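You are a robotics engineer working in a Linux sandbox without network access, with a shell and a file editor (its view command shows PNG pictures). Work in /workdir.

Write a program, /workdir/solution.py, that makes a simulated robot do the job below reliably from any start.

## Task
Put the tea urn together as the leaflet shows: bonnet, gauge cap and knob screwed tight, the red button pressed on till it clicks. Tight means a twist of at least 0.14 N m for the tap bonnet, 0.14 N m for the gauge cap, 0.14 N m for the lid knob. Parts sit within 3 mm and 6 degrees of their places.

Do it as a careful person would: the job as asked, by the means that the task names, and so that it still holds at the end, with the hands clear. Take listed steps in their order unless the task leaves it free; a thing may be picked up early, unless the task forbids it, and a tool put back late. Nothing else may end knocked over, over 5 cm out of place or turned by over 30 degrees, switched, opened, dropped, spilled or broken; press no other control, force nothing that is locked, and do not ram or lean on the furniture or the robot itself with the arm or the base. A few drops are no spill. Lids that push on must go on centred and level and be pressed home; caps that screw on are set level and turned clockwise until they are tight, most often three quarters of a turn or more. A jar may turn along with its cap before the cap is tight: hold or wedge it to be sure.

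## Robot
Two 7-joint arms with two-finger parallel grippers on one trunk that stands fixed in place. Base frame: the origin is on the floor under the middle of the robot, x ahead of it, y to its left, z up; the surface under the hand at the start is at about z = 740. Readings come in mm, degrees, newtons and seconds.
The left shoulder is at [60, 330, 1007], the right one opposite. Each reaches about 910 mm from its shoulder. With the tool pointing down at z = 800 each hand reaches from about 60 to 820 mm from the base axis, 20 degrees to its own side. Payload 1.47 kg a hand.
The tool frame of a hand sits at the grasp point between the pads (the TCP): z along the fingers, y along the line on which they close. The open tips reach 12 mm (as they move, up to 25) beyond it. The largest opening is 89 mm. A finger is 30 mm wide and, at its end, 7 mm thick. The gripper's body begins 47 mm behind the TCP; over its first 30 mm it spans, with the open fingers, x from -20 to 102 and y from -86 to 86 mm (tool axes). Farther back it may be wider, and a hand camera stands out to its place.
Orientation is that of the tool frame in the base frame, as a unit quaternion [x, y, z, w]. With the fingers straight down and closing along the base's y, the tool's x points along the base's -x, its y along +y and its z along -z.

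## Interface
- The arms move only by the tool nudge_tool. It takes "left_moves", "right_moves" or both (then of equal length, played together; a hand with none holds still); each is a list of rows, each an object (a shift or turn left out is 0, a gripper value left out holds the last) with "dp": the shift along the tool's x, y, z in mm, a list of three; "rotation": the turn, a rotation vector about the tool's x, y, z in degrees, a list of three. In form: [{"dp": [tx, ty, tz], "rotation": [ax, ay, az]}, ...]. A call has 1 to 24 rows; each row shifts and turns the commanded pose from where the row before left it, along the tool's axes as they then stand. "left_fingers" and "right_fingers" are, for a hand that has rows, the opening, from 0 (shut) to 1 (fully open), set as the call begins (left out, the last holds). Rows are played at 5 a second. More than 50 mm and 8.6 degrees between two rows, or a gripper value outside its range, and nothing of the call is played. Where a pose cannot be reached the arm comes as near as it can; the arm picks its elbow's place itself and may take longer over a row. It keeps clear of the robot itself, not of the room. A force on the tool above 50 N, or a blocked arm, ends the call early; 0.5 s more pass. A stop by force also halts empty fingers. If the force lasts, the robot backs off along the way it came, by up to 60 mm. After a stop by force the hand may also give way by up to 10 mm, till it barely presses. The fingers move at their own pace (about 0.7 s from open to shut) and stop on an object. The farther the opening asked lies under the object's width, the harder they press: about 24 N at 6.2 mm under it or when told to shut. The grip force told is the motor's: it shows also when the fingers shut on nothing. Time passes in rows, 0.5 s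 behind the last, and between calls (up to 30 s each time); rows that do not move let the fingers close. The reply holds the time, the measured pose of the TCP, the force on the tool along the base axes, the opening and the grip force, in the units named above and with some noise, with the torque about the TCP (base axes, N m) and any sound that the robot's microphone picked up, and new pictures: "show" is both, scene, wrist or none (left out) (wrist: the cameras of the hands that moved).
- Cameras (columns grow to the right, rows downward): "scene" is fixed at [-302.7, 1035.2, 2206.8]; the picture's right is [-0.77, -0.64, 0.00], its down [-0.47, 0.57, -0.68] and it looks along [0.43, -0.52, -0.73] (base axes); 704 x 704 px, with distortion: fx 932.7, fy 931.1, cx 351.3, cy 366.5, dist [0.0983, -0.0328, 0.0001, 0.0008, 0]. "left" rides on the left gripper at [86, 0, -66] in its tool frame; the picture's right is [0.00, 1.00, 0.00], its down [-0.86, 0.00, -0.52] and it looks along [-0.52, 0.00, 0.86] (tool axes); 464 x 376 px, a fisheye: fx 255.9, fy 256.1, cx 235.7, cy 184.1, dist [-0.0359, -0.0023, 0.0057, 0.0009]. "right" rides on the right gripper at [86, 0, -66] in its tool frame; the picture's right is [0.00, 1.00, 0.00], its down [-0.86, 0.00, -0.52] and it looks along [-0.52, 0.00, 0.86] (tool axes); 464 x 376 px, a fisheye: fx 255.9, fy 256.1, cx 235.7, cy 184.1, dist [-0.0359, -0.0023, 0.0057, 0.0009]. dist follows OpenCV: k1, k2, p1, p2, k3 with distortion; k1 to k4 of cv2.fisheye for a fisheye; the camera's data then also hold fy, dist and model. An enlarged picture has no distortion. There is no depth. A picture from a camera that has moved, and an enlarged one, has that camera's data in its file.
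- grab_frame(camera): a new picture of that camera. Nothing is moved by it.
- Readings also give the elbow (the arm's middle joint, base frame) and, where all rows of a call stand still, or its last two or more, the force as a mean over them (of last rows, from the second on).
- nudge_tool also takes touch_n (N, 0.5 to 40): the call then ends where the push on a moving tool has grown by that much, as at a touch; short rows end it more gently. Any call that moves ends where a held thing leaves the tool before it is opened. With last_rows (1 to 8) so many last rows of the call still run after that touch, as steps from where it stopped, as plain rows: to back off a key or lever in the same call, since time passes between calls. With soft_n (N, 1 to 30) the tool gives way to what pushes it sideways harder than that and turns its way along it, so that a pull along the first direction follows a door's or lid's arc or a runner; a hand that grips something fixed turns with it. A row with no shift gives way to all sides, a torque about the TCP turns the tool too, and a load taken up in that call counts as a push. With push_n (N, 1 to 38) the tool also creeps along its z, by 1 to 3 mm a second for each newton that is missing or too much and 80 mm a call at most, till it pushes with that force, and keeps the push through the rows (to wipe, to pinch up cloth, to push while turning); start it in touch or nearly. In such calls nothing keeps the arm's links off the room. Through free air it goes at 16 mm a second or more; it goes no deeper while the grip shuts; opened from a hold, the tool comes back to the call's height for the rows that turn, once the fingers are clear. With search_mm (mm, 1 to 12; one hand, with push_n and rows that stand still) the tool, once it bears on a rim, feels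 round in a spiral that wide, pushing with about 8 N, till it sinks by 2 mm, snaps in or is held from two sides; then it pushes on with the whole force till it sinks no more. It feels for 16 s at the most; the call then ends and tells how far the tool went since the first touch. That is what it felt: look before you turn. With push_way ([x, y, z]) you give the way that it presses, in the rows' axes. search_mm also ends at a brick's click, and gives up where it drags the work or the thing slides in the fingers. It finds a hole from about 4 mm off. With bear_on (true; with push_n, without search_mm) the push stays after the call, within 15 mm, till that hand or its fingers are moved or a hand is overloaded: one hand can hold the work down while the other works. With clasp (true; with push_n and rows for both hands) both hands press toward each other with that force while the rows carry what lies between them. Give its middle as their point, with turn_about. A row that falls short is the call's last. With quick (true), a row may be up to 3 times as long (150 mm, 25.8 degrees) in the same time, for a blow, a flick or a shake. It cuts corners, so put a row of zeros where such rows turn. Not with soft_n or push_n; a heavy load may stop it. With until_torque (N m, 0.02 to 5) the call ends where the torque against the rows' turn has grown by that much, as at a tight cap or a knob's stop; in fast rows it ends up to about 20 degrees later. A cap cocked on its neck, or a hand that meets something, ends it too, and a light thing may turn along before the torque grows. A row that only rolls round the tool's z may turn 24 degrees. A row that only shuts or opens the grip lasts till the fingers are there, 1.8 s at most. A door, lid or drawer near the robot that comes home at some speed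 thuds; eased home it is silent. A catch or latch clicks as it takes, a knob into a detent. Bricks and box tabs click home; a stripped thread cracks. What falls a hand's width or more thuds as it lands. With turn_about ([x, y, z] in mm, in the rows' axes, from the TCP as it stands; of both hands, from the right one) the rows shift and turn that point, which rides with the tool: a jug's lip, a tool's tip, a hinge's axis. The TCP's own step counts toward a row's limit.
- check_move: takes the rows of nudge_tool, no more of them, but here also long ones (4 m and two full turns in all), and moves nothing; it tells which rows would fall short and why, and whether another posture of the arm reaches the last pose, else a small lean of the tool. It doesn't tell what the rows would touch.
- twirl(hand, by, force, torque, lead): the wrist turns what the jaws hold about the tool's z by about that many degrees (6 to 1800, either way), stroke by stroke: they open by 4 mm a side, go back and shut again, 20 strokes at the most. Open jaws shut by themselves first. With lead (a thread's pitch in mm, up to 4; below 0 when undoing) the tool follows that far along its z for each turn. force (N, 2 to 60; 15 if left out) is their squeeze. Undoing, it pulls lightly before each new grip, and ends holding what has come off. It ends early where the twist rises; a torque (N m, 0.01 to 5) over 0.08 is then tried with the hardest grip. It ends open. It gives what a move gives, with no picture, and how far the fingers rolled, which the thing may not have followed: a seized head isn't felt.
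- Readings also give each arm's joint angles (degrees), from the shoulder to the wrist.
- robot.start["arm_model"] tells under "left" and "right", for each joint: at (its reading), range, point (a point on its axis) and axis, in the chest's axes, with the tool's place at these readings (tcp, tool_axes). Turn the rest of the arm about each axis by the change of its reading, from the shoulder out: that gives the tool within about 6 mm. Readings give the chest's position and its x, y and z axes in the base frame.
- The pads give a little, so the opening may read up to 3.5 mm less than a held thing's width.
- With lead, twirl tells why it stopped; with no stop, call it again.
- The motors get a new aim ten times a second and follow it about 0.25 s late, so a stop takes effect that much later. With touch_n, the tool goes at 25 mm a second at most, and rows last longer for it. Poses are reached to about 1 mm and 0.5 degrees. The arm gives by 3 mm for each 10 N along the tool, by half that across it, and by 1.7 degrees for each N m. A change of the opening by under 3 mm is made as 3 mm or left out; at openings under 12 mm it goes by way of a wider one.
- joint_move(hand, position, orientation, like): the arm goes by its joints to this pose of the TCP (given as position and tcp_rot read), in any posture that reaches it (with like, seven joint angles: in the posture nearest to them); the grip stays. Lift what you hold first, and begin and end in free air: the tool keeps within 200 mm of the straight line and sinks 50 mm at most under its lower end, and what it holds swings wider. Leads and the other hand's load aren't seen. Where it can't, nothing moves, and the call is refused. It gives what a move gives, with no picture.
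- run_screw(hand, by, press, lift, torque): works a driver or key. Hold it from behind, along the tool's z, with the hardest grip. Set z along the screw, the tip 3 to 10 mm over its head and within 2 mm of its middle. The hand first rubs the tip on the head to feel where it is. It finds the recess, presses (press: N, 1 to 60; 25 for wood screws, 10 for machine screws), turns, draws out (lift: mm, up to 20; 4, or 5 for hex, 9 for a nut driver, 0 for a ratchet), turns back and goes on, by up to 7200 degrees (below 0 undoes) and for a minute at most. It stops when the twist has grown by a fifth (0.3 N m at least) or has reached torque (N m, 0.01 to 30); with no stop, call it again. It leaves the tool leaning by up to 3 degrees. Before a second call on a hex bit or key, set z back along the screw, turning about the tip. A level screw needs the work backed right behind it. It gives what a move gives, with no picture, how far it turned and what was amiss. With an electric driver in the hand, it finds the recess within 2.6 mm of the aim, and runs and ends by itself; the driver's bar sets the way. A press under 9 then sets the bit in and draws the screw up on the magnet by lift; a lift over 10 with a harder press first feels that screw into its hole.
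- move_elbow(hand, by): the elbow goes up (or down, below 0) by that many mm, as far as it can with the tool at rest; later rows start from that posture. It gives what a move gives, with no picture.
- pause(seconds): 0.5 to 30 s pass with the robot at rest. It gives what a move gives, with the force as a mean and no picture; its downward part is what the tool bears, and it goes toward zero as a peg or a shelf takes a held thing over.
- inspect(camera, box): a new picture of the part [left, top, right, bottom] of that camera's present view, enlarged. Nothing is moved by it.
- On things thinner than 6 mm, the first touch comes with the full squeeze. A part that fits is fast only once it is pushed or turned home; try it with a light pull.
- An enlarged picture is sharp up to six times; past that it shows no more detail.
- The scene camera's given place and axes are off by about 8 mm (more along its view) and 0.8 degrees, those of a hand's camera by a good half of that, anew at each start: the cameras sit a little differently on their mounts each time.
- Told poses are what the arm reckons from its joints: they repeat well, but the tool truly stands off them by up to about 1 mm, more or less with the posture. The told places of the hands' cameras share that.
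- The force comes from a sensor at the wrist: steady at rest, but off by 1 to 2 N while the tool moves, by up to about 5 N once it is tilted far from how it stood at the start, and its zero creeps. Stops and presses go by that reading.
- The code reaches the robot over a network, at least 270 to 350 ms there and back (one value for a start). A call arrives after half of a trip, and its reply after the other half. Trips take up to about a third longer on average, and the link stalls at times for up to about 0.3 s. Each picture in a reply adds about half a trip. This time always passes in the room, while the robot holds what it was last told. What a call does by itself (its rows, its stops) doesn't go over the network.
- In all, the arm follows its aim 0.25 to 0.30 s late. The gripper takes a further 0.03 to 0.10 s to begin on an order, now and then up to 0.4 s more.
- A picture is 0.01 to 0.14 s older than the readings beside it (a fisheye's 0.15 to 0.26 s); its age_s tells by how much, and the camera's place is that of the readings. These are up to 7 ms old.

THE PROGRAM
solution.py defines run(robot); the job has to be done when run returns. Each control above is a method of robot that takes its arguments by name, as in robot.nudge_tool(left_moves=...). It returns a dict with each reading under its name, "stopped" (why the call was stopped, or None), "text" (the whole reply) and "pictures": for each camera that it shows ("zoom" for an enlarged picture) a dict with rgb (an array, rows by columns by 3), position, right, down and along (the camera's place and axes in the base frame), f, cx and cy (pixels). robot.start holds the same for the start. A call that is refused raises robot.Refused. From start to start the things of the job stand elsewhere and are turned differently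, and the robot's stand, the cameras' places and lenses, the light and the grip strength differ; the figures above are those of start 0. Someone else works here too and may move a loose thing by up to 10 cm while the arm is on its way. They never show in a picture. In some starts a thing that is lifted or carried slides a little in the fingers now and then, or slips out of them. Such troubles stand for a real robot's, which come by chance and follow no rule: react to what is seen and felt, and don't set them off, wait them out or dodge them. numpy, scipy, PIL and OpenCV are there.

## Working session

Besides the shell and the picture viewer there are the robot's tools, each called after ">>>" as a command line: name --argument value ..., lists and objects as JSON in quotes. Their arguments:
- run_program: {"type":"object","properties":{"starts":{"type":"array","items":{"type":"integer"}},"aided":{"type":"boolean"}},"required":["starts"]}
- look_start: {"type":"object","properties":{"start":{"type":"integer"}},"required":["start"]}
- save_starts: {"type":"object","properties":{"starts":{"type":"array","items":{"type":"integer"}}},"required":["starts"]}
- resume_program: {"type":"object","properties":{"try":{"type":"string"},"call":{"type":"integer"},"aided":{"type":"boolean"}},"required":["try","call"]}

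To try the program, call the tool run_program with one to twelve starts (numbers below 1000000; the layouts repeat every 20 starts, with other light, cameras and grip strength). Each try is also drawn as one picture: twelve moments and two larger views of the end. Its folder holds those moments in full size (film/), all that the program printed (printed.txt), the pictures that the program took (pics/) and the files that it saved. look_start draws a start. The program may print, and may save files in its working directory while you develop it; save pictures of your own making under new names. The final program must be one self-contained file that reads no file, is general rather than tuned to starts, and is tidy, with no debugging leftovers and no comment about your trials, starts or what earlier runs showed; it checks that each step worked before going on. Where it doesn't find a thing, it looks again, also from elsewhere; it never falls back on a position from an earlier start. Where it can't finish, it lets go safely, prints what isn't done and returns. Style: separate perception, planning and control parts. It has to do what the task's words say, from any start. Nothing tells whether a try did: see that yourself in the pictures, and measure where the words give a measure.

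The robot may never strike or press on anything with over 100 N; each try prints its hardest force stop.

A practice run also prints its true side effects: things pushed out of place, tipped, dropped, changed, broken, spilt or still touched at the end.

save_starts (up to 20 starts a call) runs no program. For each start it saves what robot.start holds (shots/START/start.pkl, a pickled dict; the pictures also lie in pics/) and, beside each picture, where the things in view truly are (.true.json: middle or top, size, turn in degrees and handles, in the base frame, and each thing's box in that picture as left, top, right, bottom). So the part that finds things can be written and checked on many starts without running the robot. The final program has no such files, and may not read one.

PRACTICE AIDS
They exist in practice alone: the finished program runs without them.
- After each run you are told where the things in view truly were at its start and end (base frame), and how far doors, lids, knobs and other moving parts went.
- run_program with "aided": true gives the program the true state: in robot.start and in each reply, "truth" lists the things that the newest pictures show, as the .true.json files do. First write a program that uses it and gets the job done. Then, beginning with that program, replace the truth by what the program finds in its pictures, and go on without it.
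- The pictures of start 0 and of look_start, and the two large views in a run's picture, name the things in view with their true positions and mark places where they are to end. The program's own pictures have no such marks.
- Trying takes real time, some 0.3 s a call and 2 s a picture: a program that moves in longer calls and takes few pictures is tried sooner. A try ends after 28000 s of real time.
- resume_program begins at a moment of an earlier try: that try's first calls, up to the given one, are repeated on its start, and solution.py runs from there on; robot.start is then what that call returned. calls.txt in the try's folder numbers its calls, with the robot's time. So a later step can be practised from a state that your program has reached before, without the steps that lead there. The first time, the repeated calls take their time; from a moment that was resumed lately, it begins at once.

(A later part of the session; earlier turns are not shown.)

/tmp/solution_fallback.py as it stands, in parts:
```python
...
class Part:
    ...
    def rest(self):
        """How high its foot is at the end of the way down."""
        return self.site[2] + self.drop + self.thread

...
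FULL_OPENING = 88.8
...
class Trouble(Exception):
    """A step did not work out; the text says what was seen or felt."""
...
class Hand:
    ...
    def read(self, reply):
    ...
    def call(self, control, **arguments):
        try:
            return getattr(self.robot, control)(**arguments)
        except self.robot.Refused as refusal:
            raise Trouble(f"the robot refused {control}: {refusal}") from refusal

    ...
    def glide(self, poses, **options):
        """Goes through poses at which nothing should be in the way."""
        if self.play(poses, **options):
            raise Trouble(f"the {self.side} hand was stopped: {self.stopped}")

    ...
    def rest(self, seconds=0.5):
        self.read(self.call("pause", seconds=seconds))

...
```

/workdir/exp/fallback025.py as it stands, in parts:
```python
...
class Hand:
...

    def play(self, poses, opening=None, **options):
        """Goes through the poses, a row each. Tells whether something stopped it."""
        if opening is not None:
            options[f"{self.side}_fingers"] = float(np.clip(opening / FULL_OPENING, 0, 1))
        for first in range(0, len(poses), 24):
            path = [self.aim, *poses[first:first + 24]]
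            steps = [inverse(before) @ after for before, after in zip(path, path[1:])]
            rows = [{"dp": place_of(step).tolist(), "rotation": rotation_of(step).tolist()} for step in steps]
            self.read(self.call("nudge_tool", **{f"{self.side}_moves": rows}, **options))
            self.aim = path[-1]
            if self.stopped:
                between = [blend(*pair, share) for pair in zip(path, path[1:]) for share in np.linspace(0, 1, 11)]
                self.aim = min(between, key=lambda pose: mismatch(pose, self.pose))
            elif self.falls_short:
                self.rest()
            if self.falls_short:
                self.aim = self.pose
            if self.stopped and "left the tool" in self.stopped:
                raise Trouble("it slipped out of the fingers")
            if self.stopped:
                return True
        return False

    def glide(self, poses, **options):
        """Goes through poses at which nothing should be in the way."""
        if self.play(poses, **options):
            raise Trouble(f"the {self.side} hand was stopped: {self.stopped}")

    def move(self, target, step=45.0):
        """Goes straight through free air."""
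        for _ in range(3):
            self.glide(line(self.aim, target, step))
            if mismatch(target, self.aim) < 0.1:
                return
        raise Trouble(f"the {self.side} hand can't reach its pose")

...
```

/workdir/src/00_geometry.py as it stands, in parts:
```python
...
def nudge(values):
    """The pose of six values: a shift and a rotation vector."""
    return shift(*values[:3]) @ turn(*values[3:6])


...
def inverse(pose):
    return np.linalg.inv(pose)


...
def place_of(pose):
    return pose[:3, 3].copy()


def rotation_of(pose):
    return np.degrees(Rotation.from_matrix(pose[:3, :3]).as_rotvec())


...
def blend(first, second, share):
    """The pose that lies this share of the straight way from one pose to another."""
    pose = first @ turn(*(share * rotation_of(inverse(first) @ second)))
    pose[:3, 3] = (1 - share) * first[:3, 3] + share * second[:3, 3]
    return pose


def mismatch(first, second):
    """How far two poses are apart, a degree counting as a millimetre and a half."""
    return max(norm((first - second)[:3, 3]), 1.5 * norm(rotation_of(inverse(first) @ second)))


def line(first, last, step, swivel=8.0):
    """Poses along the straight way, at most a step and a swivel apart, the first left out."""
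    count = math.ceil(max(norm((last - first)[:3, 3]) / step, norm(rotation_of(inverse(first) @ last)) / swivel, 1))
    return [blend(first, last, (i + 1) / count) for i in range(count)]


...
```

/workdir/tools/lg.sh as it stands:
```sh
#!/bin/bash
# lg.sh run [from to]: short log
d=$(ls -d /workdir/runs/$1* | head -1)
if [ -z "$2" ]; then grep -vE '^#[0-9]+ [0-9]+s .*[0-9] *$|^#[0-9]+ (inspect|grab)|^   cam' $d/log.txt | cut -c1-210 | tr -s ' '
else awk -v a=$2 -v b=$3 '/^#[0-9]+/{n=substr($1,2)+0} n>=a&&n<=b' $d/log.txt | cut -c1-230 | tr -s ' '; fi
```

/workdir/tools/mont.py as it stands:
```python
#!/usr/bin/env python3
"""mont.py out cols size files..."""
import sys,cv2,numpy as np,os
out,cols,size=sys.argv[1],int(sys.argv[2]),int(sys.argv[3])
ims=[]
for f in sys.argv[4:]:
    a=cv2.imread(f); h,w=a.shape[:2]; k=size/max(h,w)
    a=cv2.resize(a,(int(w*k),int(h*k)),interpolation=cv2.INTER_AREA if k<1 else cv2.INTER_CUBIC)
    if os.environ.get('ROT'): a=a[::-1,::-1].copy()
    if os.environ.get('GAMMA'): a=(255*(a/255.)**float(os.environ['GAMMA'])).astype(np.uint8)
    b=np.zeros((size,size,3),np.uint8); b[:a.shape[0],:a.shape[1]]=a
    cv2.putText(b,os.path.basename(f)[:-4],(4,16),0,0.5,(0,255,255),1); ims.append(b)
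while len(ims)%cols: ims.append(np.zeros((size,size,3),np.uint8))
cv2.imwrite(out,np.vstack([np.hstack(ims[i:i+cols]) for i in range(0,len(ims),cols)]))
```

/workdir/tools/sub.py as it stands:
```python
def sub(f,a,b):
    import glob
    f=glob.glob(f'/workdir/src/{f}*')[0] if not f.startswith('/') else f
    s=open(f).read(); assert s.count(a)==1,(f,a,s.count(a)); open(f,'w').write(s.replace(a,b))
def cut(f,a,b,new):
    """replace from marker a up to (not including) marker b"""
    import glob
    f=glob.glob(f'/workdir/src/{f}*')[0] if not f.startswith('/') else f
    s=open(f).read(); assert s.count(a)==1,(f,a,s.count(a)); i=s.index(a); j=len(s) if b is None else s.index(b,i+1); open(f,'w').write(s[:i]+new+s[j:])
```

```bash
cd /workdir && sed -n 215,470p src/20_perception.py
```

```text
    def laid(self, layers, height):
        """For each view, its layer on the plane at this height, and how well it sees each spot."""
        nodes = np.dstack([*self.nodes, np.full_like(self.nodes[0], TABLE + height)])
        for view, layer, clear in zip(self.views, layers, self.clears):
            pixels = view.project(nodes)
            near = view.inside(pixels, 6) * np.minimum(1, 450 / np.linalg.norm(nodes - place_of(view.pose), axis=2)) ** 3
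            pixels, near = (cv2.resize(coarse.astype(np.float32), None, fx=4, fy=4) for coarse in (pixels, near))
            flat, seen = (cv2.remap(image, pixels, None, cv2.INTER_LINEAR) for image in (layer, clear))
            yield flat, (seen * near)[..., None]

    def edges(self, height):
        if height not in self.planes:
            total, count = 0.0, 0.15
            for view, (flat, weight) in zip(self.views, self.laid([view.image for view in self.views], height)):
                total, count = total + weight * edge_field(flat, 4 * view.noise), count + weight
            self.planes[height] = total / count
        return self.planes[height]

    def mean(self, layers, height):
        total, count = 0.0, 0.02
        for flat, weight in self.laid(layers, height):
            total, count = total + weight * flat.reshape(*weight.shape[:2], -1), count + weight
        return total / count

    @cached_property
    def bare(self):
        """Where at least one view shows the table itself."""
        return np.any([(np.linalg.norm(flat[..., 1:], axis=2) < 0.1) & (weight[..., 0] > 0.1)
                       for flat, weight in self.laid(self.tints, 0)], axis=0)

    def cover(self, height):
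        """For each spot on the plane at this height, the share of the views that show something other than the table."""
        return self.mean([(np.linalg.norm(tint[..., 1:], axis=2) > 0.07).astype(np.float32) for tint in self.tints], height)[..., 0]

    def backdrop(self, things):
        """The cover and the tint against which newcomers show later on, when these things may have gone."""
        cover = np.minimum(self.cover(6), 1 - 0.55 * self.footprints(things, 6))
        return cv2.dilate(cover, np.ones((5, 5), np.uint8)), self.mean(self.tints, 10)

    def patches(self, gain):
        """The middles of the patches that have a high gain, the clearest first."""
        new = cv2.morphologyEx((gain > 0.2).astype(np.uint8), cv2.MORPH_OPEN, np.ones((3, 3), np.uint8))
        count, labels = cv2.connectedComponents(cv2.morphologyEx(new, cv2.MORPH_CLOSE, np.ones((11, 11), np.uint8)))
        numbers = sorted(range(1, count), key=lambda number: -np.sum(gain[labels == number] ** 4))
        middles = [cv2.minAreaRect(cv2.findNonZero((labels == number).astype(np.uint8)))[0]
                   for number in numbers if gain[labels == number].max() > 0.4]
        return [np.array([self.x[0] + column * self.step, self.y[0] + row * self.step, TABLE]) for column, row in middles]

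    def newcomers(self, backdrop, things, blockers):
        """Where something has come to lie on the table between these things, and where on top of them."""
        cover, tint = backdrop
        taken, hidden = self.footprints(things, 3), self.footprints(blockers, 6)
        change = np.linalg.norm(cv2.GaussianBlur(self.mean(self.tints, 10) - tint, (0, 0), 1.5), axis=2)
        return self.patches((self.cover(6) - cover) * ~taken), self.patches(0.7 * change * (taken & ~hidden))

    def footprints(self, things, margin):
        """Where these things stand, with a margin round each."""
        mask = np.zeros(self.bare.shape, np.uint8)
        for solid, pose in ((solid, pose) for shape, pose in things for solid in shape.solids):
            cells = (apply(pose, solid.skin(8))[:, :2] - (self.x[0], self.y[0])) / self.step
            outline = cv2.convexHull(cells.astype(np.int32))
            cv2.polylines(cv2.fillConvexPoly(mask, outline, 1), [outline], True, 1, int(2 * margin / self.step))
        return mask > 0

    def ground(self, covered):
        covered = covered.astype(np.uint8)
        outside, inside = (cv2.distanceTransform(mask, cv2.DIST_L2, 3) for mask in (1 - covered, covered))
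        return Ground(np.minimum(outside - inside, 1000) * self.step, (self.x[0], self.y[0]), self.step)

    def unknown(self, things):
        """The ground that something other than these things covers, and the ground that is not on the table."""
        bare = cv2.morphologyEx(self.bare.astype(np.uint8), cv2.MORPH_OPEN, np.ones((15, 15), np.uint8))
        table = cv2.fillConvexPoly(0 * bare, cv2.convexHull(cv2.findNonZero(bare)), 1)
        covered = ((table > bare) & ~self.footprints(things, 25)).astype(np.uint8)
        return self.ground(cv2.morphologyEx(covered, cv2.MORPH_OPEN, np.ones((21, 21), np.uint8))), self.ground(1 - table)

    def gather(self, layer, offsets, weights):
        """For each spot, the weighted sum of the layer at these offsets from it."""
        cells = np.round(offsets[:, :2] / self.step).astype(int)
        half = abs(cells).max()
        kernel = np.zeros((2 * half + 1, 2 * half + 1), np.float32)
        np.add.at(kernel, tuple((cells + half).T[::-1]), weights)
        return cv2.filter2D(layer.astype(np.float32), -1, kernel, borderType=cv2.BORDER_CONSTANT)

    def match(self, shape, yaw=0.0):
        """For each spot, how well the shape's level edges would fit if it stood there."""
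        rows = shape.outline(500 * UP)
        rows = rows[(abs(rows[:, 5]) < 0.1) & ~shape.hides(rows[:, :3], 500 * UP)]
        places, ways = apply(turn(z=yaw), rows[:, :3]), doubled(apply(turn(z=yaw), rows[:, 3:])[:, :2])
        heights = np.round(places[:, 2])
        return sum(self.gather(self.edges(height)[..., i], places[heights == height], ways[heights == height, i])
                   for height in np.unique(heights) for i in range(2)) / len(rows)

    def spot(self, row, column):
        return shift(self.x[column], self.y[row], TABLE)

    def peaks(self, scores, count):
        """Rows and columns of the highest local peaks."""
        peaks = np.argwhere(scores >= cv2.dilate(scores, np.ones((15, 15), np.uint8)))
        return peaks[np.argsort(-scores[tuple(peaks.T)])[:count]]


def find_rim(views, low, high, step):
    """Where the urn stands, roughly."""
    chart = Chart(views, low, high, step)
    return chart.spot(*chart.peaks(chart.match(RIM), 1)[0])


def rate_spots(chart, part):
    """For each spot, how well the part would fit there, and at which yaw."""
    scores, yaws = chart.match(part.sign), np.zeros(chart.bare.shape, np.uint8)
    for yaw in range(6, 180 if part.oblong else 90 if part.stands else 0, 6):
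        match = chart.match(part.sign, yaw)
        yaws[match > scores], scores = yaw, np.maximum(match, scores)
    around = circle(np.hypot(*part.sign.skin()[:, :2].T).max() + 9, 0)
    scores *= np.minimum(1, 0.25 + chart.gather(chart.bare, around, 1 / len(around)))
    if part.colour:
        tint = cv2.GaussianBlur(chart.mean(chart.tints, 0.7 * part.height), (0, 0), 0.3 * part.radius / chart.step)
        scores *= 0.25 + 0.75 * likeness(tint, part.colour)
    elif part.sign.size < 20:   # too small for its edges alone: it also has to be a speck on the bare table
        speck = cv2.GaussianBlur(chart.cover(part.height / 2), (0, 0), 0.4 * part.radius / chart.step)
        scores = np.sqrt(np.maximum(scores, 0) * speck) * (1 - chart.gather(speck, 1.15 * around, 1 / len(around))) ** 2
    return scores.astype(np.float32), yaws


def share_out(chart, ratings):
    """Gives each part one of the likely spots, each spot once. Tells the pose of its sign and its score."""
    spots, reach = [], int(12 / chart.step)
    for peak in itertools.chain(*zip(*(chart.peaks(scores, 8) for scores, _ in ratings.values()))):
        if all(norm(peak - spot) > 2 * reach for spot in spots):
            spots.append(peak)

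    def best_near(scores, spot):
        low = np.maximum(spot - reach, 0)
        window = scores[low[0]:spot[0] + reach + 1, low[1]:spot[1] + reach + 1]
        return tuple(low + np.unravel_index(window.argmax(), window.shape))

    merits = np.array([[scores[best_near(scores, spot)] for spot in spots] for scores, _ in ratings.values()])
    for index, choice in zip(*linear_sum_assignment(-merits ** 2)):
        part, (scores, yaws) = list(ratings.items())[index]
        cell = best_near(scores, spots[choice])
        yield part, chart.spot(*cell) @ turn(z=float(yaws[cell])), scores[cell]


def find_parts(chart, parts, known, misses):
    """The poses of those parts that show, the large ones being looked for first.

    Known things cover their ground. Misses are pairs of a part and a place where it turned out not to be.
    """
    found, known = {}, list(known)
    for large, least in (True, 0.35), (False, 0.2):
        ratings = {part: rate_spots(chart, part) for part in parts if (part.sign.size > 40) == large}
        for part, (scores, _) in ratings.items():
            scores[chart.footprints(known, 8)] = 0
            scores[chart.footprints([(SPRING, pose) for missed, pose in misses if missed is part], 8)] *= 0.6
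        for part, pose, score in share_out(chart, ratings) if ratings else ():
            log('spot', part.name, '%.2f' % score, place_of(pose)[:2])
            if score > least:
                found[part] = pose @ shift(z=part.stands)
                known.append((part.sign, pose))
    return found


def calibrate(views, urn):
    """How a camera sits on its mount, and where the urn stands, from views of the urn from all sides."""
    def model(values):
        for view in views:
            view.pose = view.told @ nudge(values[:6])
        return [urn @ nudge([*values[6:8], 0, 0, 0, values[8]])] * len(views)

    def guess(depth):
        """First values, from where the rim shows in each view if the camera sits this much farther ahead."""
        start = depth * np.eye(9)[2]
        model(start)
        rims = [find_rim([view], place_of(urn) - 140, place_of(urn) + 140, 2.0) for view in views]
        slopes = [np.hstack([-(inverse(urn) @ view.told)[:2, :3], np.zeros((2, 3)), np.eye(2, 3)]) for view in views]
        misses = [place_of(inverse(urn) @ rim)[:2] for rim in rims]
        return start + np.linalg.lstsq(np.vstack(slopes), np.concatenate(misses), rcond=0.05)[0]

    spread, fits = np.array([6, 6, 10, 0.6, 0.6, 0.6, 20, 20, 2]), []
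    for depth in 0, -11, 11, -22, 22:
        fits.append(fit_edges([(view, URN) for view in views], model, spread, guess(depth), (14, 12, 10, 8, 6, 4, 3, 2, 1.5, 1.5)))
        log('   calfit', depth, fits[-1].values, '%.2f' % fits[-1].support)
        if fits[-1].support > 0.75:
            break
    fit = max(fits, key=lambda fit: fit.support)
    return nudge(fit.values[:6]), model(fit.values)[0], fit.support


def find_in_hand(view, part, expected, tool):
    """The pose of a held part, which may have slid or swivelled between the pads; None if it doesn't show."""
    pads = apply(inverse(expected) @ tool, (0, 0, 15))
    swivel = 1.0 * (part.oblong or abs(pads[1]) > 10)
    as_taken, support = refine([view], part.shape, expected, (1.5, 1.0, 0.3, 0.7, 1, swivel), pads)
    slid, more = refine([view], part.shape, expected, (3, 0.7, 3, 0, 5, 0), pads)
    slid, more = refine([view], part.shape, slid, (1.0, 0.5, 1.0, 0.7, 2, swivel), pads)
    log('   inhand', part.name, '%.2f %.2f' % (support, more), place_of(inverse(expected) @ slid), rotation_of(inverse(expected) @ slid))
    if max(support, more) < 0.3:
        return None
    return slid if more > support + 0.12 else as_taken


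def guess_lying(views, part, point, tilt, roll):
    """The three likeliest poses of a part that lies this way up, its middle near a point on the ground."""
    reach, guesses, chosen = np.full(2, 10 + 0.15 * part.shape.size), [], {}
    grid = np.array(list(itertools.product(np.linspace(-1, 1, 25), repeat=2)))
    blur = norm(np.diff(views[0].project([point, point + (*reach, 0)]), axis=0)) / 30
    for yaw in range(0, 360 if tilt % 180 or roll else 180 if part.oblong else 1, 6):
        pose = shift(*point) @ turn(z=yaw) @ part.lying(tilt, roll)
        scores = sum(sweep(view, part.all_round, lambda values: shift(*values) @ pose, reach, grid, blur) for view in views)
        guesses.append((scores.max(), yaw, shift(*reach * grid[scores.argmax()]) @ pose))
    for _, yaw, pose in sorted(guesses, key=lambda guess: -guess[0]):
        if all(abs(wrap(yaw - other)) > 25 for other in chosen):
            chosen[yaw] = pose
    return list(chosen.values())[:3]


def fit_lying(views, part, guess):
    """Fits a part's pose in all six ways. Each view may be off by a little on its own."""
    def moved(values):
        return about(apply(guess, (0, 0, part.height / 2)), nudge(values)) @ guess

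    def model(values):
        pose = moved(values)
        return [shift(*view.pose[:3, :2] @ aside) @ pose for view, aside in zip(views, values[6:].reshape(-1, 2))]

    spread = np.array([2, 2, 3, 6, 6, 6] + [0.3, 0.3] * len(views))
    fit = fit_edges([(view, part.all_round) for view in views], model, spread, 0 * spread, (10, 8, 6, 4, 3, 3))
    log('   lying', round(tilt_of(guess)), round(yaw_of(guess)), '%.0f %.2f' % (fit.merit, fit.support), fit.values)
    return moved(fit.values), fit


def best_lying(views, part, point, ways):
    """The best fit of a part that lies one of these ways up near this point on the ground."""
    for _ in range(3):
        fits = [fit_lying(views, part, guess) for way in ways for guess in guess_lying(views, part, point, *way)]
        pose, fit = max(fits, key=lambda pair: pair[1].merit)
        before, point = point, np.array([*apply(pose, (0, 0, part.height / 2))[:2], point[2]])
        if norm(point - before) < (6 + 0.08 * part.shape.size if fit.support > 0.85 else 2):
            break
    return pose, fit


def find_lying(views, part, point):
    """The pose of a part that lies any way up near this point on the ground, and the share of its edges that show."""
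    pose, fit = best_lying(views, part, point, [(tilt, 0) for tilt in (*part.tilts, *part.leans)])
    if fit.support < 0.85 and not part.leans:
        pose, fit = max((pose, fit), best_lying(views, part, point, part.propped), key=lambda pair: pair[1].merit)
    if pose[2, 2] > 0 and part.shape.size * norm(pose[:2, 2]) < 2.5:
        pose = shift(*place_of(pose)) @ turn(z=yaw_of(pose))
    lowest = apply(pose, part.skin)[:, 2].min() - TABLE
    log('   found', part.name, apply(pose, (0, 0, part.height / 2)), 'tilt %.0f low %.1f sup %.2f' % (tilt_of(pose), lowest, fit.support))
    return shift(z=-lowest * (abs(lowest) < 3)) @ pose, fit.support * (lowest > -3.5)
```

```bash
cd /workdir && bash tools/lg.sh 025_start55 508 521 | sed -e "s/STOP in row \([0-9]*\)\(.\{0,50\}\).*/STOP \1\2/" | grep -v lying | cut -c1-200; echo ...; bash tools/lg.sh 025_start55 582 592 | grep -v lying| cut -c1-200; echo ...; bash tools/lg.sh 025_start55 654 664 | grep -v lying| cut -c1-200
```

```text
#508 921s pause r 0 {'seconds': 0.5} p [303.7 -99.8 948.8] yaw 120.3 f [ 0. 0.3 -0.3] m [-0.04 0.01 0. ] gap 88.9 0.1 
#509 inspect right 
 found gauge tube [ 234.11 -104.05 745.77] tilt 90 low -0.1 sup 0.98
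plan gauge tube left pitch 55 -> 35 yaw -176 -> -90 risk 21 cost 42 tilt 90 final
#510 953s nudge r 3 p [ 303.6 -99.3 1046.8] yaw 120.3 f [ 0. 0.1 -0.4] m [0. 0. 0.] gap 88.9 0.0 
#511 958s joint r 0 p [ 289.5 -520.4 1109.7] yaw -90.1 f [ 0. -0.1 -0.5] m [0.02 0. 0.01] gap 88.9 0.0 
#512 962s joint l 0 p [ 408.5 236.6 1075.4] yaw 143.1 f [0.5 0.6 1. ] m [-0.14 0.08 0.02] gap 88.9 0.0 
#513 964s joint l 0 p [ 341.3 42. 1078.9] yaw 156.2 f [0.1 0.6 0.8] m [-0.11 0.09 -0.05] gap 88.9 0.0 
#514 joint_move REFUSED it found no way there; nothing moved
 refused [ 66.1 -8.6 2. 114.6 -38.3 91.4 56. ] [103.98 -0.02 0. 113.58 -51.34 90.05 119.23] [ 149.18 -109.72 1062.39] 3.823077870491185
#515 967s nudge l 8 p [ 152.1 -108.4 1062.4] yaw -177.0 f [0.2 0.5 0.6] m [-0.04 0.1 -0.07] gap 88.9 0.1 
#516 968s pause l 0 {'seconds': 0.5} p [ 152.2 -108.4 1062.5] yaw -177.0 f [0. 0.2 0.7] m [-0.02 0.1 -0.03] gap 88.9 0.1 
#517 970s nudge l 1 p [ 151. -108.7 1062.5] yaw -177.0 f [0.1 0.4 0.4] m [-0.03 0.08 -0.06] gap 88.9 0.0 
#518 971s pause l 0 {'seconds': 0.5} p [ 150.9 -108.8 1062.6] yaw -177.0 f [0. 0.5 0.5] m [-0.03 0.08 -0.07] gap 88.9 0.1 
#519 972s nudge l 1 {'left_fingers': 0.26} p [ 150.9 -108.8 1062.6] yaw -177.0 f [0.1 0.4 0.3] m [-0.03 0.06 -0.06] gap 23.8 0.1 
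#520 974s nudge l 6 p [ 150. -106.8 828.2] yaw -176.9 f [ 0.4 -0.3 1. ] m [0.02 0.2 0.04] gap 23.8 0.0 
#521 976s pause l 0 {'seconds': 0.5} p [ 150.2 -106.5 828.5] yaw -177.1 f [ 0.3 -0.1 1.1] m [0. 0.19 0. ] gap 23.8 0.1 
...
#582 1080s nudge r 3 p [ 304.8 -100.4 949.6] yaw 120.0 f [-0.2 0. -0.6] m [ 0. -0.02 0.02] gap 88.9 0.0 
#583 1082s pause r 0 {'seconds': 0.5} p [ 304.7 -100.5 949.4] yaw 120.0 f [-0.2 0.3 -0.5] m [-0.03 -0.02 0.02] gap 88.9 0.0 
#584 inspect right 
 found gauge tube [ 235.26 -104.13 746.32] tilt 90 low 0.4 sup 0.96
plan gauge tube left pitch 45 -> 45 yaw -176 -> 30 risk 19 cost 40 tilt 90 final
#585 1114s nudge r 3 p [ 304.2 -101. 1047. ] yaw 120.0 f [-0.3 0.4 -0.6] m [-0.06 -0.05 0.01] gap 88.9 0.1 
#586 1119s joint r 0 p [ 290.2 -520.2 1109.8] yaw -89.8 f [ 0. 0.1 -0.5] m [-0.01 0.01 0.02] gap 88.9 0.0 
#587 1123s joint l 0 p [ 411.7 231.4 1081.6] yaw 141.2 f [0.8 0.3 0.8] m [-0.09 0.13 0.03] gap 88.6 0.1 
#588 1126s joint l 0 p [ 154. -110. 1063.3] yaw -176.1 f [0.4 0.1 0.8] m [-0.02 0.13 -0.02] gap 88.6 0.2 
#589 1128s nudge l 1 {'left_fingers': 0.26} p [ 154.5 -109.7 1063.4] yaw -176.1 f [0.3 0.3 0.9] m [-0.03 0.13 -0.03] gap 23.0 0.1 
#590 1130s nudge l 6 p [ 153.6 -109. 829.3] yaw -175.9 f [ 0.7 -0.2 1.1] m [0.01 0.2 0.02] gap 23.0 0.0 
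#591 1134s nudge l 18 {'touch_n': 4.0} p [ 154.6 -109.3 773.7] yaw -176.1 f [0.4 0. 0.9] m [-0.01 0.13 0. ] gap 23.0 0.0 
#592 1136s pause l 0 {'seconds': 0.5} p [ 154.6 -109.3 773.7] yaw -176.1 f [0.1 0. 0.8] m [-0.01 0.09 -0.01] gap 23.0 0.1 
TROUBLE gauge tube the fingers didn't get down beside the gauge tube
...
#654 1274s joint l 0 p [ 408.6 237.2 1075.3] yaw 142.8 f [0.1 0.4 0.7] m [-0.12 0.04 0. ] gap 88.9 0.1 
#655 1276s joint l 0 p [ 342.7 43. 1078.9] yaw 156.1 f [0. 0.1 0.7] m [-0.06 0.05 -0.02] gap 88.9 0.0 
#656 joint_move REFUSED it found no way there; nothing moved
 refused [ 64.5 -8.6 3.3 114.6 -38.2 91.3 55.7] [103.67 -0.19 0. 113.8 -51.47 89.76 119.06] [ 151.51 -109.58 1062.39] 3.776820162837203
#657 1279s nudge l 8 p [ 152.7 -108.9 1062.1] yaw -176.5 f [0.2 0.3 1.2] m [-0.03 0.17 -0.01] gap 88.9 0.0 
#658 1280s nudge l 1 p [ 152.7 -108.9 1062.1] yaw -176.6 f [ 0. -0.1 1.1] m [-0.01 0.14 0.01] gap 88.9 0.0 
 TEXT ['heard: thud']
#659 1282s nudge l 1 {'left_fingers': 0.26} p [ 152.7 -108.8 1062.2] yaw -176.6 f [0.3 0.2 1. ] m [-0.03 0.14 -0.02] gap 22.7 0.2 
#660 1284s nudge l 6 p [ 152.5 -107.9 827.4] yaw -176.5 f [0.1 0.1 0.6] m [-0.01 0.12 -0.02] gap 22.7 0.1 
#661 1285s pause l 0 {'seconds': 0.5} p [ 152.4 -108. 828.7] yaw -176.5 f [0.3 0. 1. ] m [-0.02 0.15 0. ] gap 22.7 0.0 
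#662 1290s nudge l 18 {'touch_n': 4.0} p [ 151.9 -108.1 770.9] yaw -176.5 f [ 0.3 -0.1 1. ] m [-0.01 0.16 0.01] gap 22.7 0.0 
#663 1291s pause l 0 {'seconds': 0.5} p [ 151.9 -108.1 770.9] yaw -176.5 f [0.2 0.2 0.8] m [-0.04 0.13 -0.02] gap 22.7 0.2 
TROUBLE gauge tube the fingers didn't get down beside the gauge tube
#664 1294s nudge l 7 p [ 151.7 -107.4 1062.7] yaw -176.6 f [0.4 0.2 1.1] m [-0.03 0.17 -0.02] gap 22.7 0.0 
```

```bash
cd /workdir && ls runs/025_start62/fit_5[3-6]*.jpg runs/025_start55/fit_329*.jpg; python3 tools/mont.py view/a.png 3 520 $(ls runs/025_start55/fit_329_39.jpg runs/025_start55/fit_329_43.jpg) $(ls runs/025_start62/fit_5[3-4]*.jpg | sed -n '2,5p')
```

```text
runs/025_start55/fit_329_39.jpg
runs/025_start55/fit_329_40.jpg
runs/025_start55/fit_329_41.jpg
runs/025_start55/fit_329_42.jpg
runs/025_start55/fit_329_43.jpg
runs/025_start62/fit_539_40.jpg
runs/025_start62/fit_547_41.jpg
runs/025_start62/fit_547_42.jpg
runs/025_start62/fit_547_43.jpg
runs/025_start62/fit_547_44.jpg
runs/025_start62/fit_547_45.jpg
```

View /workdir/view/a.png

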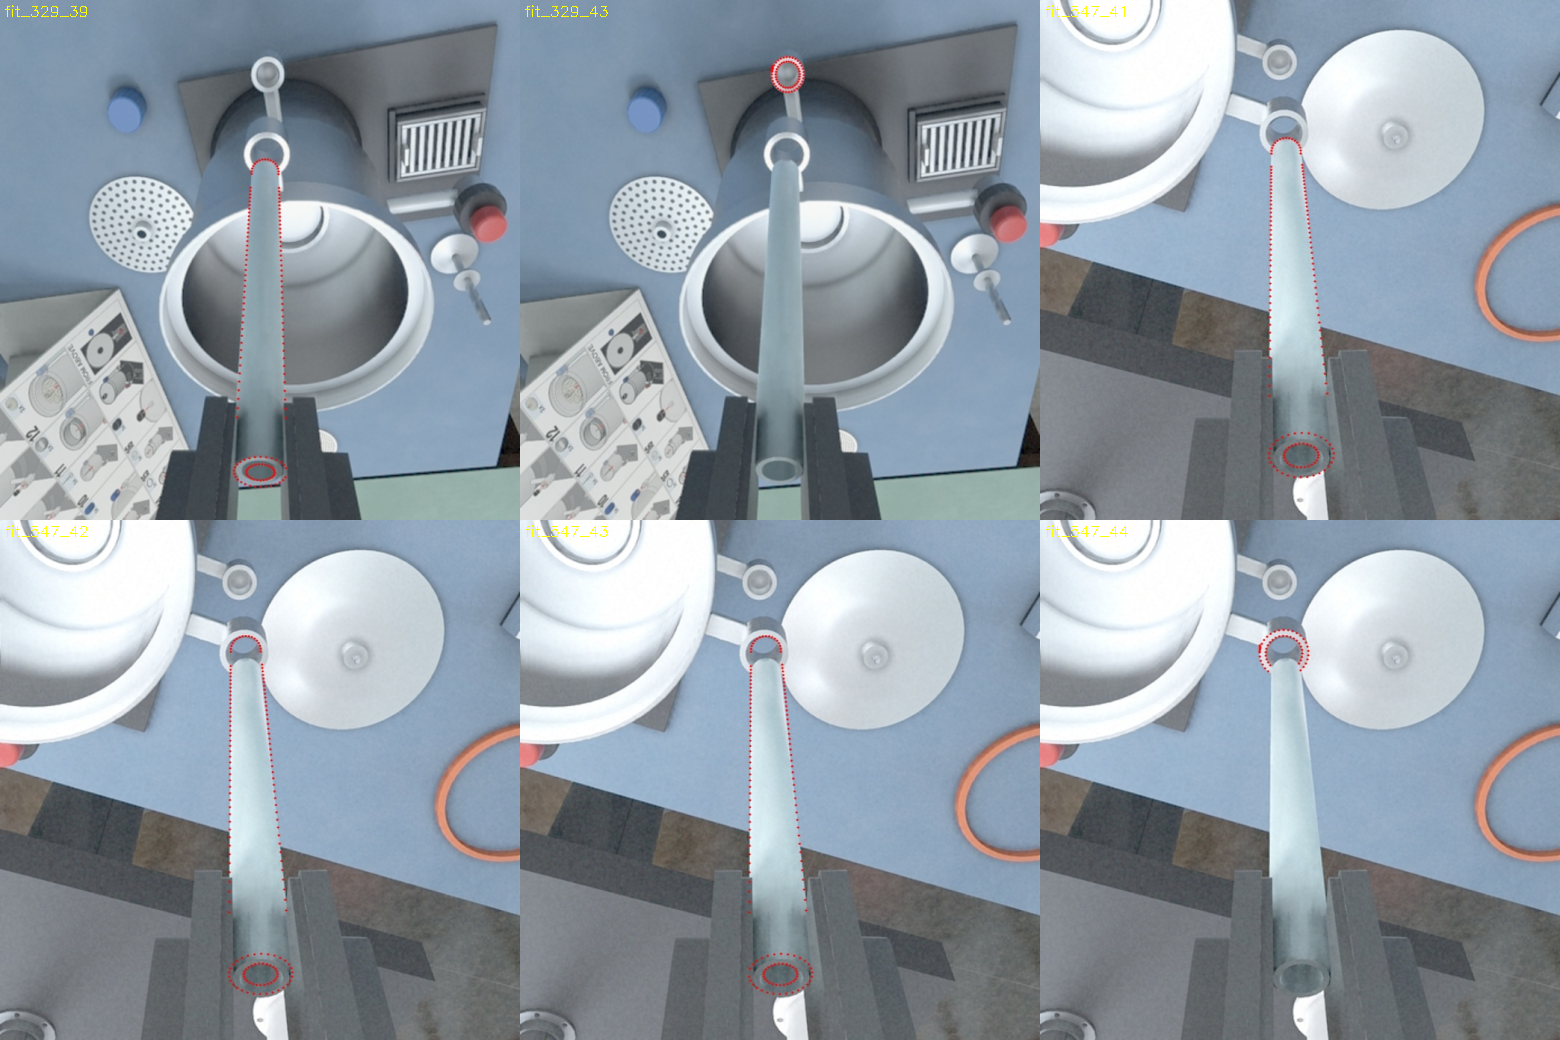

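```bash
cd /workdir && cat tools/sub.py && cat > /tmp/e1.py <<'E'
exec(open('/workdir/tools/sub.py').read())
cut('40', '    def play(self, poses', '    def glide(', '''    def rows_through(self, poses):
        """Rows for these poses, and the way they command. The robot rounds each row, so the next one makes up for that."""
        rows, path = [], [self.aim]
        for pose in poses:
            step = inverse(path[-1]) @ pose
            rows.append({"dp": place_of(step).round(1).tolist(), "rotation": rotation_of(step).round(2).tolist()})
            path.append(path[-1] @ nudge(rows[-1]["dp"] + rows[-1]["rotation"]))
        return rows, path

    def play(self, poses, opening=None, **options):
        """Goes through the poses, a row each. Tells whether something stopped it."""
        if opening is not None:
            options[f"{self.side}_fingers"] = float(np.clip(opening / FULL_OPENING, 0, 1))
        while poses:
            poses = line(self.aim, poses[0], 46, 8.5) + poses[1:]
            (rows, path), poses = self.rows_through(poses[:24]), poses[24:]
            self.read(self.call("nudge_tool", **{f"{self.side}_moves": rows}, **options))
            self.aim = path[-1]
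            if self.stopped:
                between = [blend(*pair, share) for pair in zip(path, path[1:]) for share in np.linspace(0, 1, 11)]
                self.aim = min(between, key=lambda pose: mismatch(pose, self.pose))
            elif self.falls_short:
                self.rest()
            if self.falls_short:
                self.aim = self.pose
            if self.stopped and "left the tool" in self.stopped:
                raise Trouble("it slipped out of the fingers")
            if self.stopped:
                return True
        return False

''')
sub('40', 'if mismatch(target, self.aim) < 0.1:', 'if mismatch(target, self.aim) < 0.2:')
E
python3 /tmp/e1.py; grep -n "def spaced" -A6 src/00_geometry.py; cat tools/mock.py | head -120
```

```text
def sub(f,a,b):
    import glob
    f=glob.glob(f'/workdir/src/{f}*')[0] if not f.startswith('/') else f
    s=open(f).read(); assert s.count(a)==1,(f,a,s.count(a)); open(f,'w').write(s.replace(a,b))
def cut(f,a,b,new):
    """replace from marker a up to (not including) marker b"""
    import glob
    f=glob.glob(f'/workdir/src/{f}*')[0] if not f.startswith('/') else f
    s=open(f).read(); assert s.count(a)==1,(f,a,s.count(a)); i=s.index(a); j=len(s) if b is None else s.index(b,i+1); open(f,'w').write(s[:i]+new+s[j:])
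199:def spaced(first, last, step):
200-    return np.linspace(first, last, math.ceil(abs(last - first) / step) + 1)
201-
202-
203-def circle(radius, z, at=(0.0, 0.0), step=None):
204-    """Edge points of a level circle, as rows of place and direction."""
205-    count = math.ceil(2 * math.pi * radius / step) if step else int(24 + radius)
"""dry run of solution.py with a kinematic fake robot and stubbed perception: mock.py START..."""
import sys,os,time; sys.path.insert(0,'/workdir/tools')
from common import *
from scipy.spatial.transform import Rotation as Ro
def main(S):
    os.makedirs(f'/tmp/mock{S}',exist_ok=True); os.chdir(f'/tmp/mock{S}')
    for f in glob.glob('*'): os.remove(f)
    G={'__name__':'sol'}; exec(compile(open('/workdir/solution.py').read(),'/workdir/solution.py','exec'),G)
    shift,turn,Block,Ground,place_of=[G[k] for k in 'shift turn Block Ground place_of'.split()]
    T={}
    for c in ('scene','left','right'):
        for t in json.load(open(f'/workdir/shots/{S}/pics/000_{c}.true.json'))['things']: T[t['name']]=t
    urn=shift(*(np.array(T['tea urn']['centre'][:2])+[50,18]),740)
    X,Y=np.meshgrid(np.arange(100,1000,5.),np.arange(-800,800,5.)); P=np.dstack([X,Y,0*X+745])-place_of(urn)*(1,1,0)
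    class Chart:
        def __init__(s,*a): pass
        def backdrop(s,things): return np.zeros((4,4)),np.zeros((4,4))
        def newcomers(s,*a): return [],[]
        def unknown(s,things): return (Ground(np.minimum(Block((195,400),(58,525),(0,1e4)).distance(P),Block((-150,250),(-1000,-560),(0,1e4)).distance(P)),(100,-800),5.),Ground(-Block((-265,420),(-1200,560),(-1e4,1e4)).distance(P),(100,-800),5.))
    spare=iter([(330,-80),(330,80),(330,160)]); L={}
    for p in G['PARTS']:
        t=T.get(p.name); L[p]=shift(*t['centre'][:2],740+p.stands)@turn(z=t['yaw']+90) if t else shift(urn[0,3]+next(spare)[1]/4,urn[1,3]+150*(-1 if p.name[:2] in('ga','li','ur','se') else 1),740+p.stands)
    G.update(Chart=Chart,find_rim=lambda *a:urn,calibrate=lambda v,u:(np.eye(4),urn,.9),find_parts=lambda c,parts,*a:{p:L[p] for p in parts},refine=lambda v,sh,pose,*a,**k:(pose,.9))
    jobs=[]; init=G['Job'].__init__
    def new(s,*a): jobs.append(s); init(s,*a)
    G['Job'].__init__=new
    cur=[None]; wo=G['Job'].work_on
    def work(s,part): cur[0]=part; R.turned=0; return wo(s,part)
    ap=G["Job"].approach
    def appr(s,part,*a): cur[0]=part; return ap(s,part,*a)
    G["Job"].approach=appr
    WID=[0]; pk=G['Job'].pick
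    def pick(s,part,plan): WID[0]=plan.width; return pk(s,part,plan)
    G['Job'].pick=pick
    sd=G['Job'].set_down
    def setd(s,pose):
        p=s.grip.part; t=G['tilt_of'](pose); L[p]=shift(*pose[:2,3],740)@turn(z=G['yaw_of'](pose)) if t<45 else shift(z=740-G['apply'](pose,p.skin)[:,2].min())@pose
        TR=G['TR'][0]; c=G['apply'](L[p],(0,0,p.height/2)); T[p.name]=dict(name=p.name,centre=list(c),tilt=t,yaw=0); return sd(s,pose)
    G['Job'].set_down=setd
    def dropped(p):
        rng=np.random.default_rng(S); L[p]=shift(*L[p][:2,3],740)@turn(z=rng.uniform(0,360))@p.lying(p.tilts[1 if p.stands else rng.integers(1,len(p.tilts))]); G['TR'][0].truth[p.name]=dict(name=p.name,centre=list(G['apply'](L[p],(0,0,p.height/2))),tilt=90,yaw=0,n=0)
    G.update(find_lying=lambda v,p,pt:(L[p],.9),MOCK_DROP=dropped)
    G['Job'].work_on=work
    class Robot:
        class Refused(Exception): pass
        def __init__(s):
            s.start=pickle.load(open(f'/workdir/shots/{S}/start.pkl','rb'))
            s.start['truth']=list(T.values()); s.r=dict(s.start); s.P={}; s.C={}; s.t=0; s.n=0; s.turned=0
            s.arms={k:G['Arm'](s.start,k) for k in ('left','right')}
            for k in ('left','right'):
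                P=shift(*s.r[k+'_position']); P[:3,:3]=Ro.from_quat(s.r[k+'_tcp_rot']).as_matrix(); s.P[k]=P
                s.C[k]=np.linalg.inv(P)@G['View'](s.start['pictures'][k],s.start['pictures'][k]['position'],np.eye(4)).told
        def reply(s,**k):
            s.n+=1
            for h,P in s.P.items(): s.r[h+'_position']=P[:3,3].round(1); s.r[h+'_tcp_rot']=Ro.from_matrix(P[:3,:3]).as_quat().round(3)
            return {**s.r,'clock':s.t,**k}
        def nudge_tool(s,**k):
            part=cur[0]; grip=jobs[0].grip; out={}
            for h in s.P:
                rows=k.get(h+'_moves',[]); assert len(rows)<=24
                if h+'_fingers' in k: s.r[h+'_finger_gap']=k[h+'_fingers']*88.8 or WID[0]; s.r[h+'_finger_force']=0 if k[h+'_fingers'] else 28
                for r in rows:
                    q=3 if k.get("quick") else 1; assert np.linalg.norm(r["dp"])<=50*q and np.linalg.norm(r["rotation"])<=8.6*q,r
                    N=s.P[h]@G['nudge']([*r['dp'],*r['rotation']]); s.t+=.2
                    if grip and s.r[h+'_finger_force']:
                        q=N@grip.held; at=np.linalg.norm((q-jobs[0].room.site(part))[:2,3])<12
                        if at and part.thread: s.turned+=np.linalg.norm(r['rotation'])
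                        floor=740+(part.rest-min(part.thread,max(0,s.turned-30)*part.lead/360)-part.drop if at else part.stands if G['is_upright'](q) and part.stands else -30)
                        if at and part.oblong and q[2,3]<floor+3 and q[0,3]>jobs[0].room.site(part)[0,3]+1:
                            s.P[h]=shift(x=jobs[0].room.site(part)[0,3]+1-q[0,3])@N; return s.reply(stopped='touch',text='')
                        if q[2,3]<floor:
                            N=shift(z=floor-q[2,3])@N
                            if 'touch_n' in k: s.P[h]=N; return s.reply(stopped='touch',text='heard: snap' if k['touch_n']>10 else '')
                    s.P[h]=N
                if rows and s.arms[h].solve(s.P[h],0.) is None: print('UNREACHABLE',h,s.P[h][:3,3],part and part.name)
                if rows: s.r[h+'_moment']=[0,0,0.3*(s.r[h+'_finger_force']>0 and bool(part and part.thread) and s.turned>30+360*part.thread/part.lead)]
            s.t+=.9; return s.reply()
        def joint_move(s,hand,position,orientation,like):
            s.P[hand]=shift(*position); s.P[hand][:3,:3]=Ro.from_quat(orientation).as_matrix(); s.t+=4; return s.reply()
        def pause(s,seconds): return s.reply()
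        def pic(s,c):
            if c=='scene': return s.start['pictures'][c]
            C=s.P[c]@s.C[c]; return dict(s.start['pictures'][c],rgb=np.full((376,464,3),90,np.uint8),position=C[:3,3],right=C[:3,0],down=C[:3,1],along=C[:3,2])
        def grab_frame(s,camera): return s.reply(pictures={camera:s.pic(camera)})
        def inspect(s,camera,box): return s.reply(pictures={'zoom':s.pic(camera)})
    R=Robot(); t0=time.process_time(); G['run'](R); print('mock',S,'done %.0f s, %d calls, cpu %.0f'%(R.t,R.n,time.process_time()-t0),flush=True)
for S in sys.argv[1:]: main(int(S))
```

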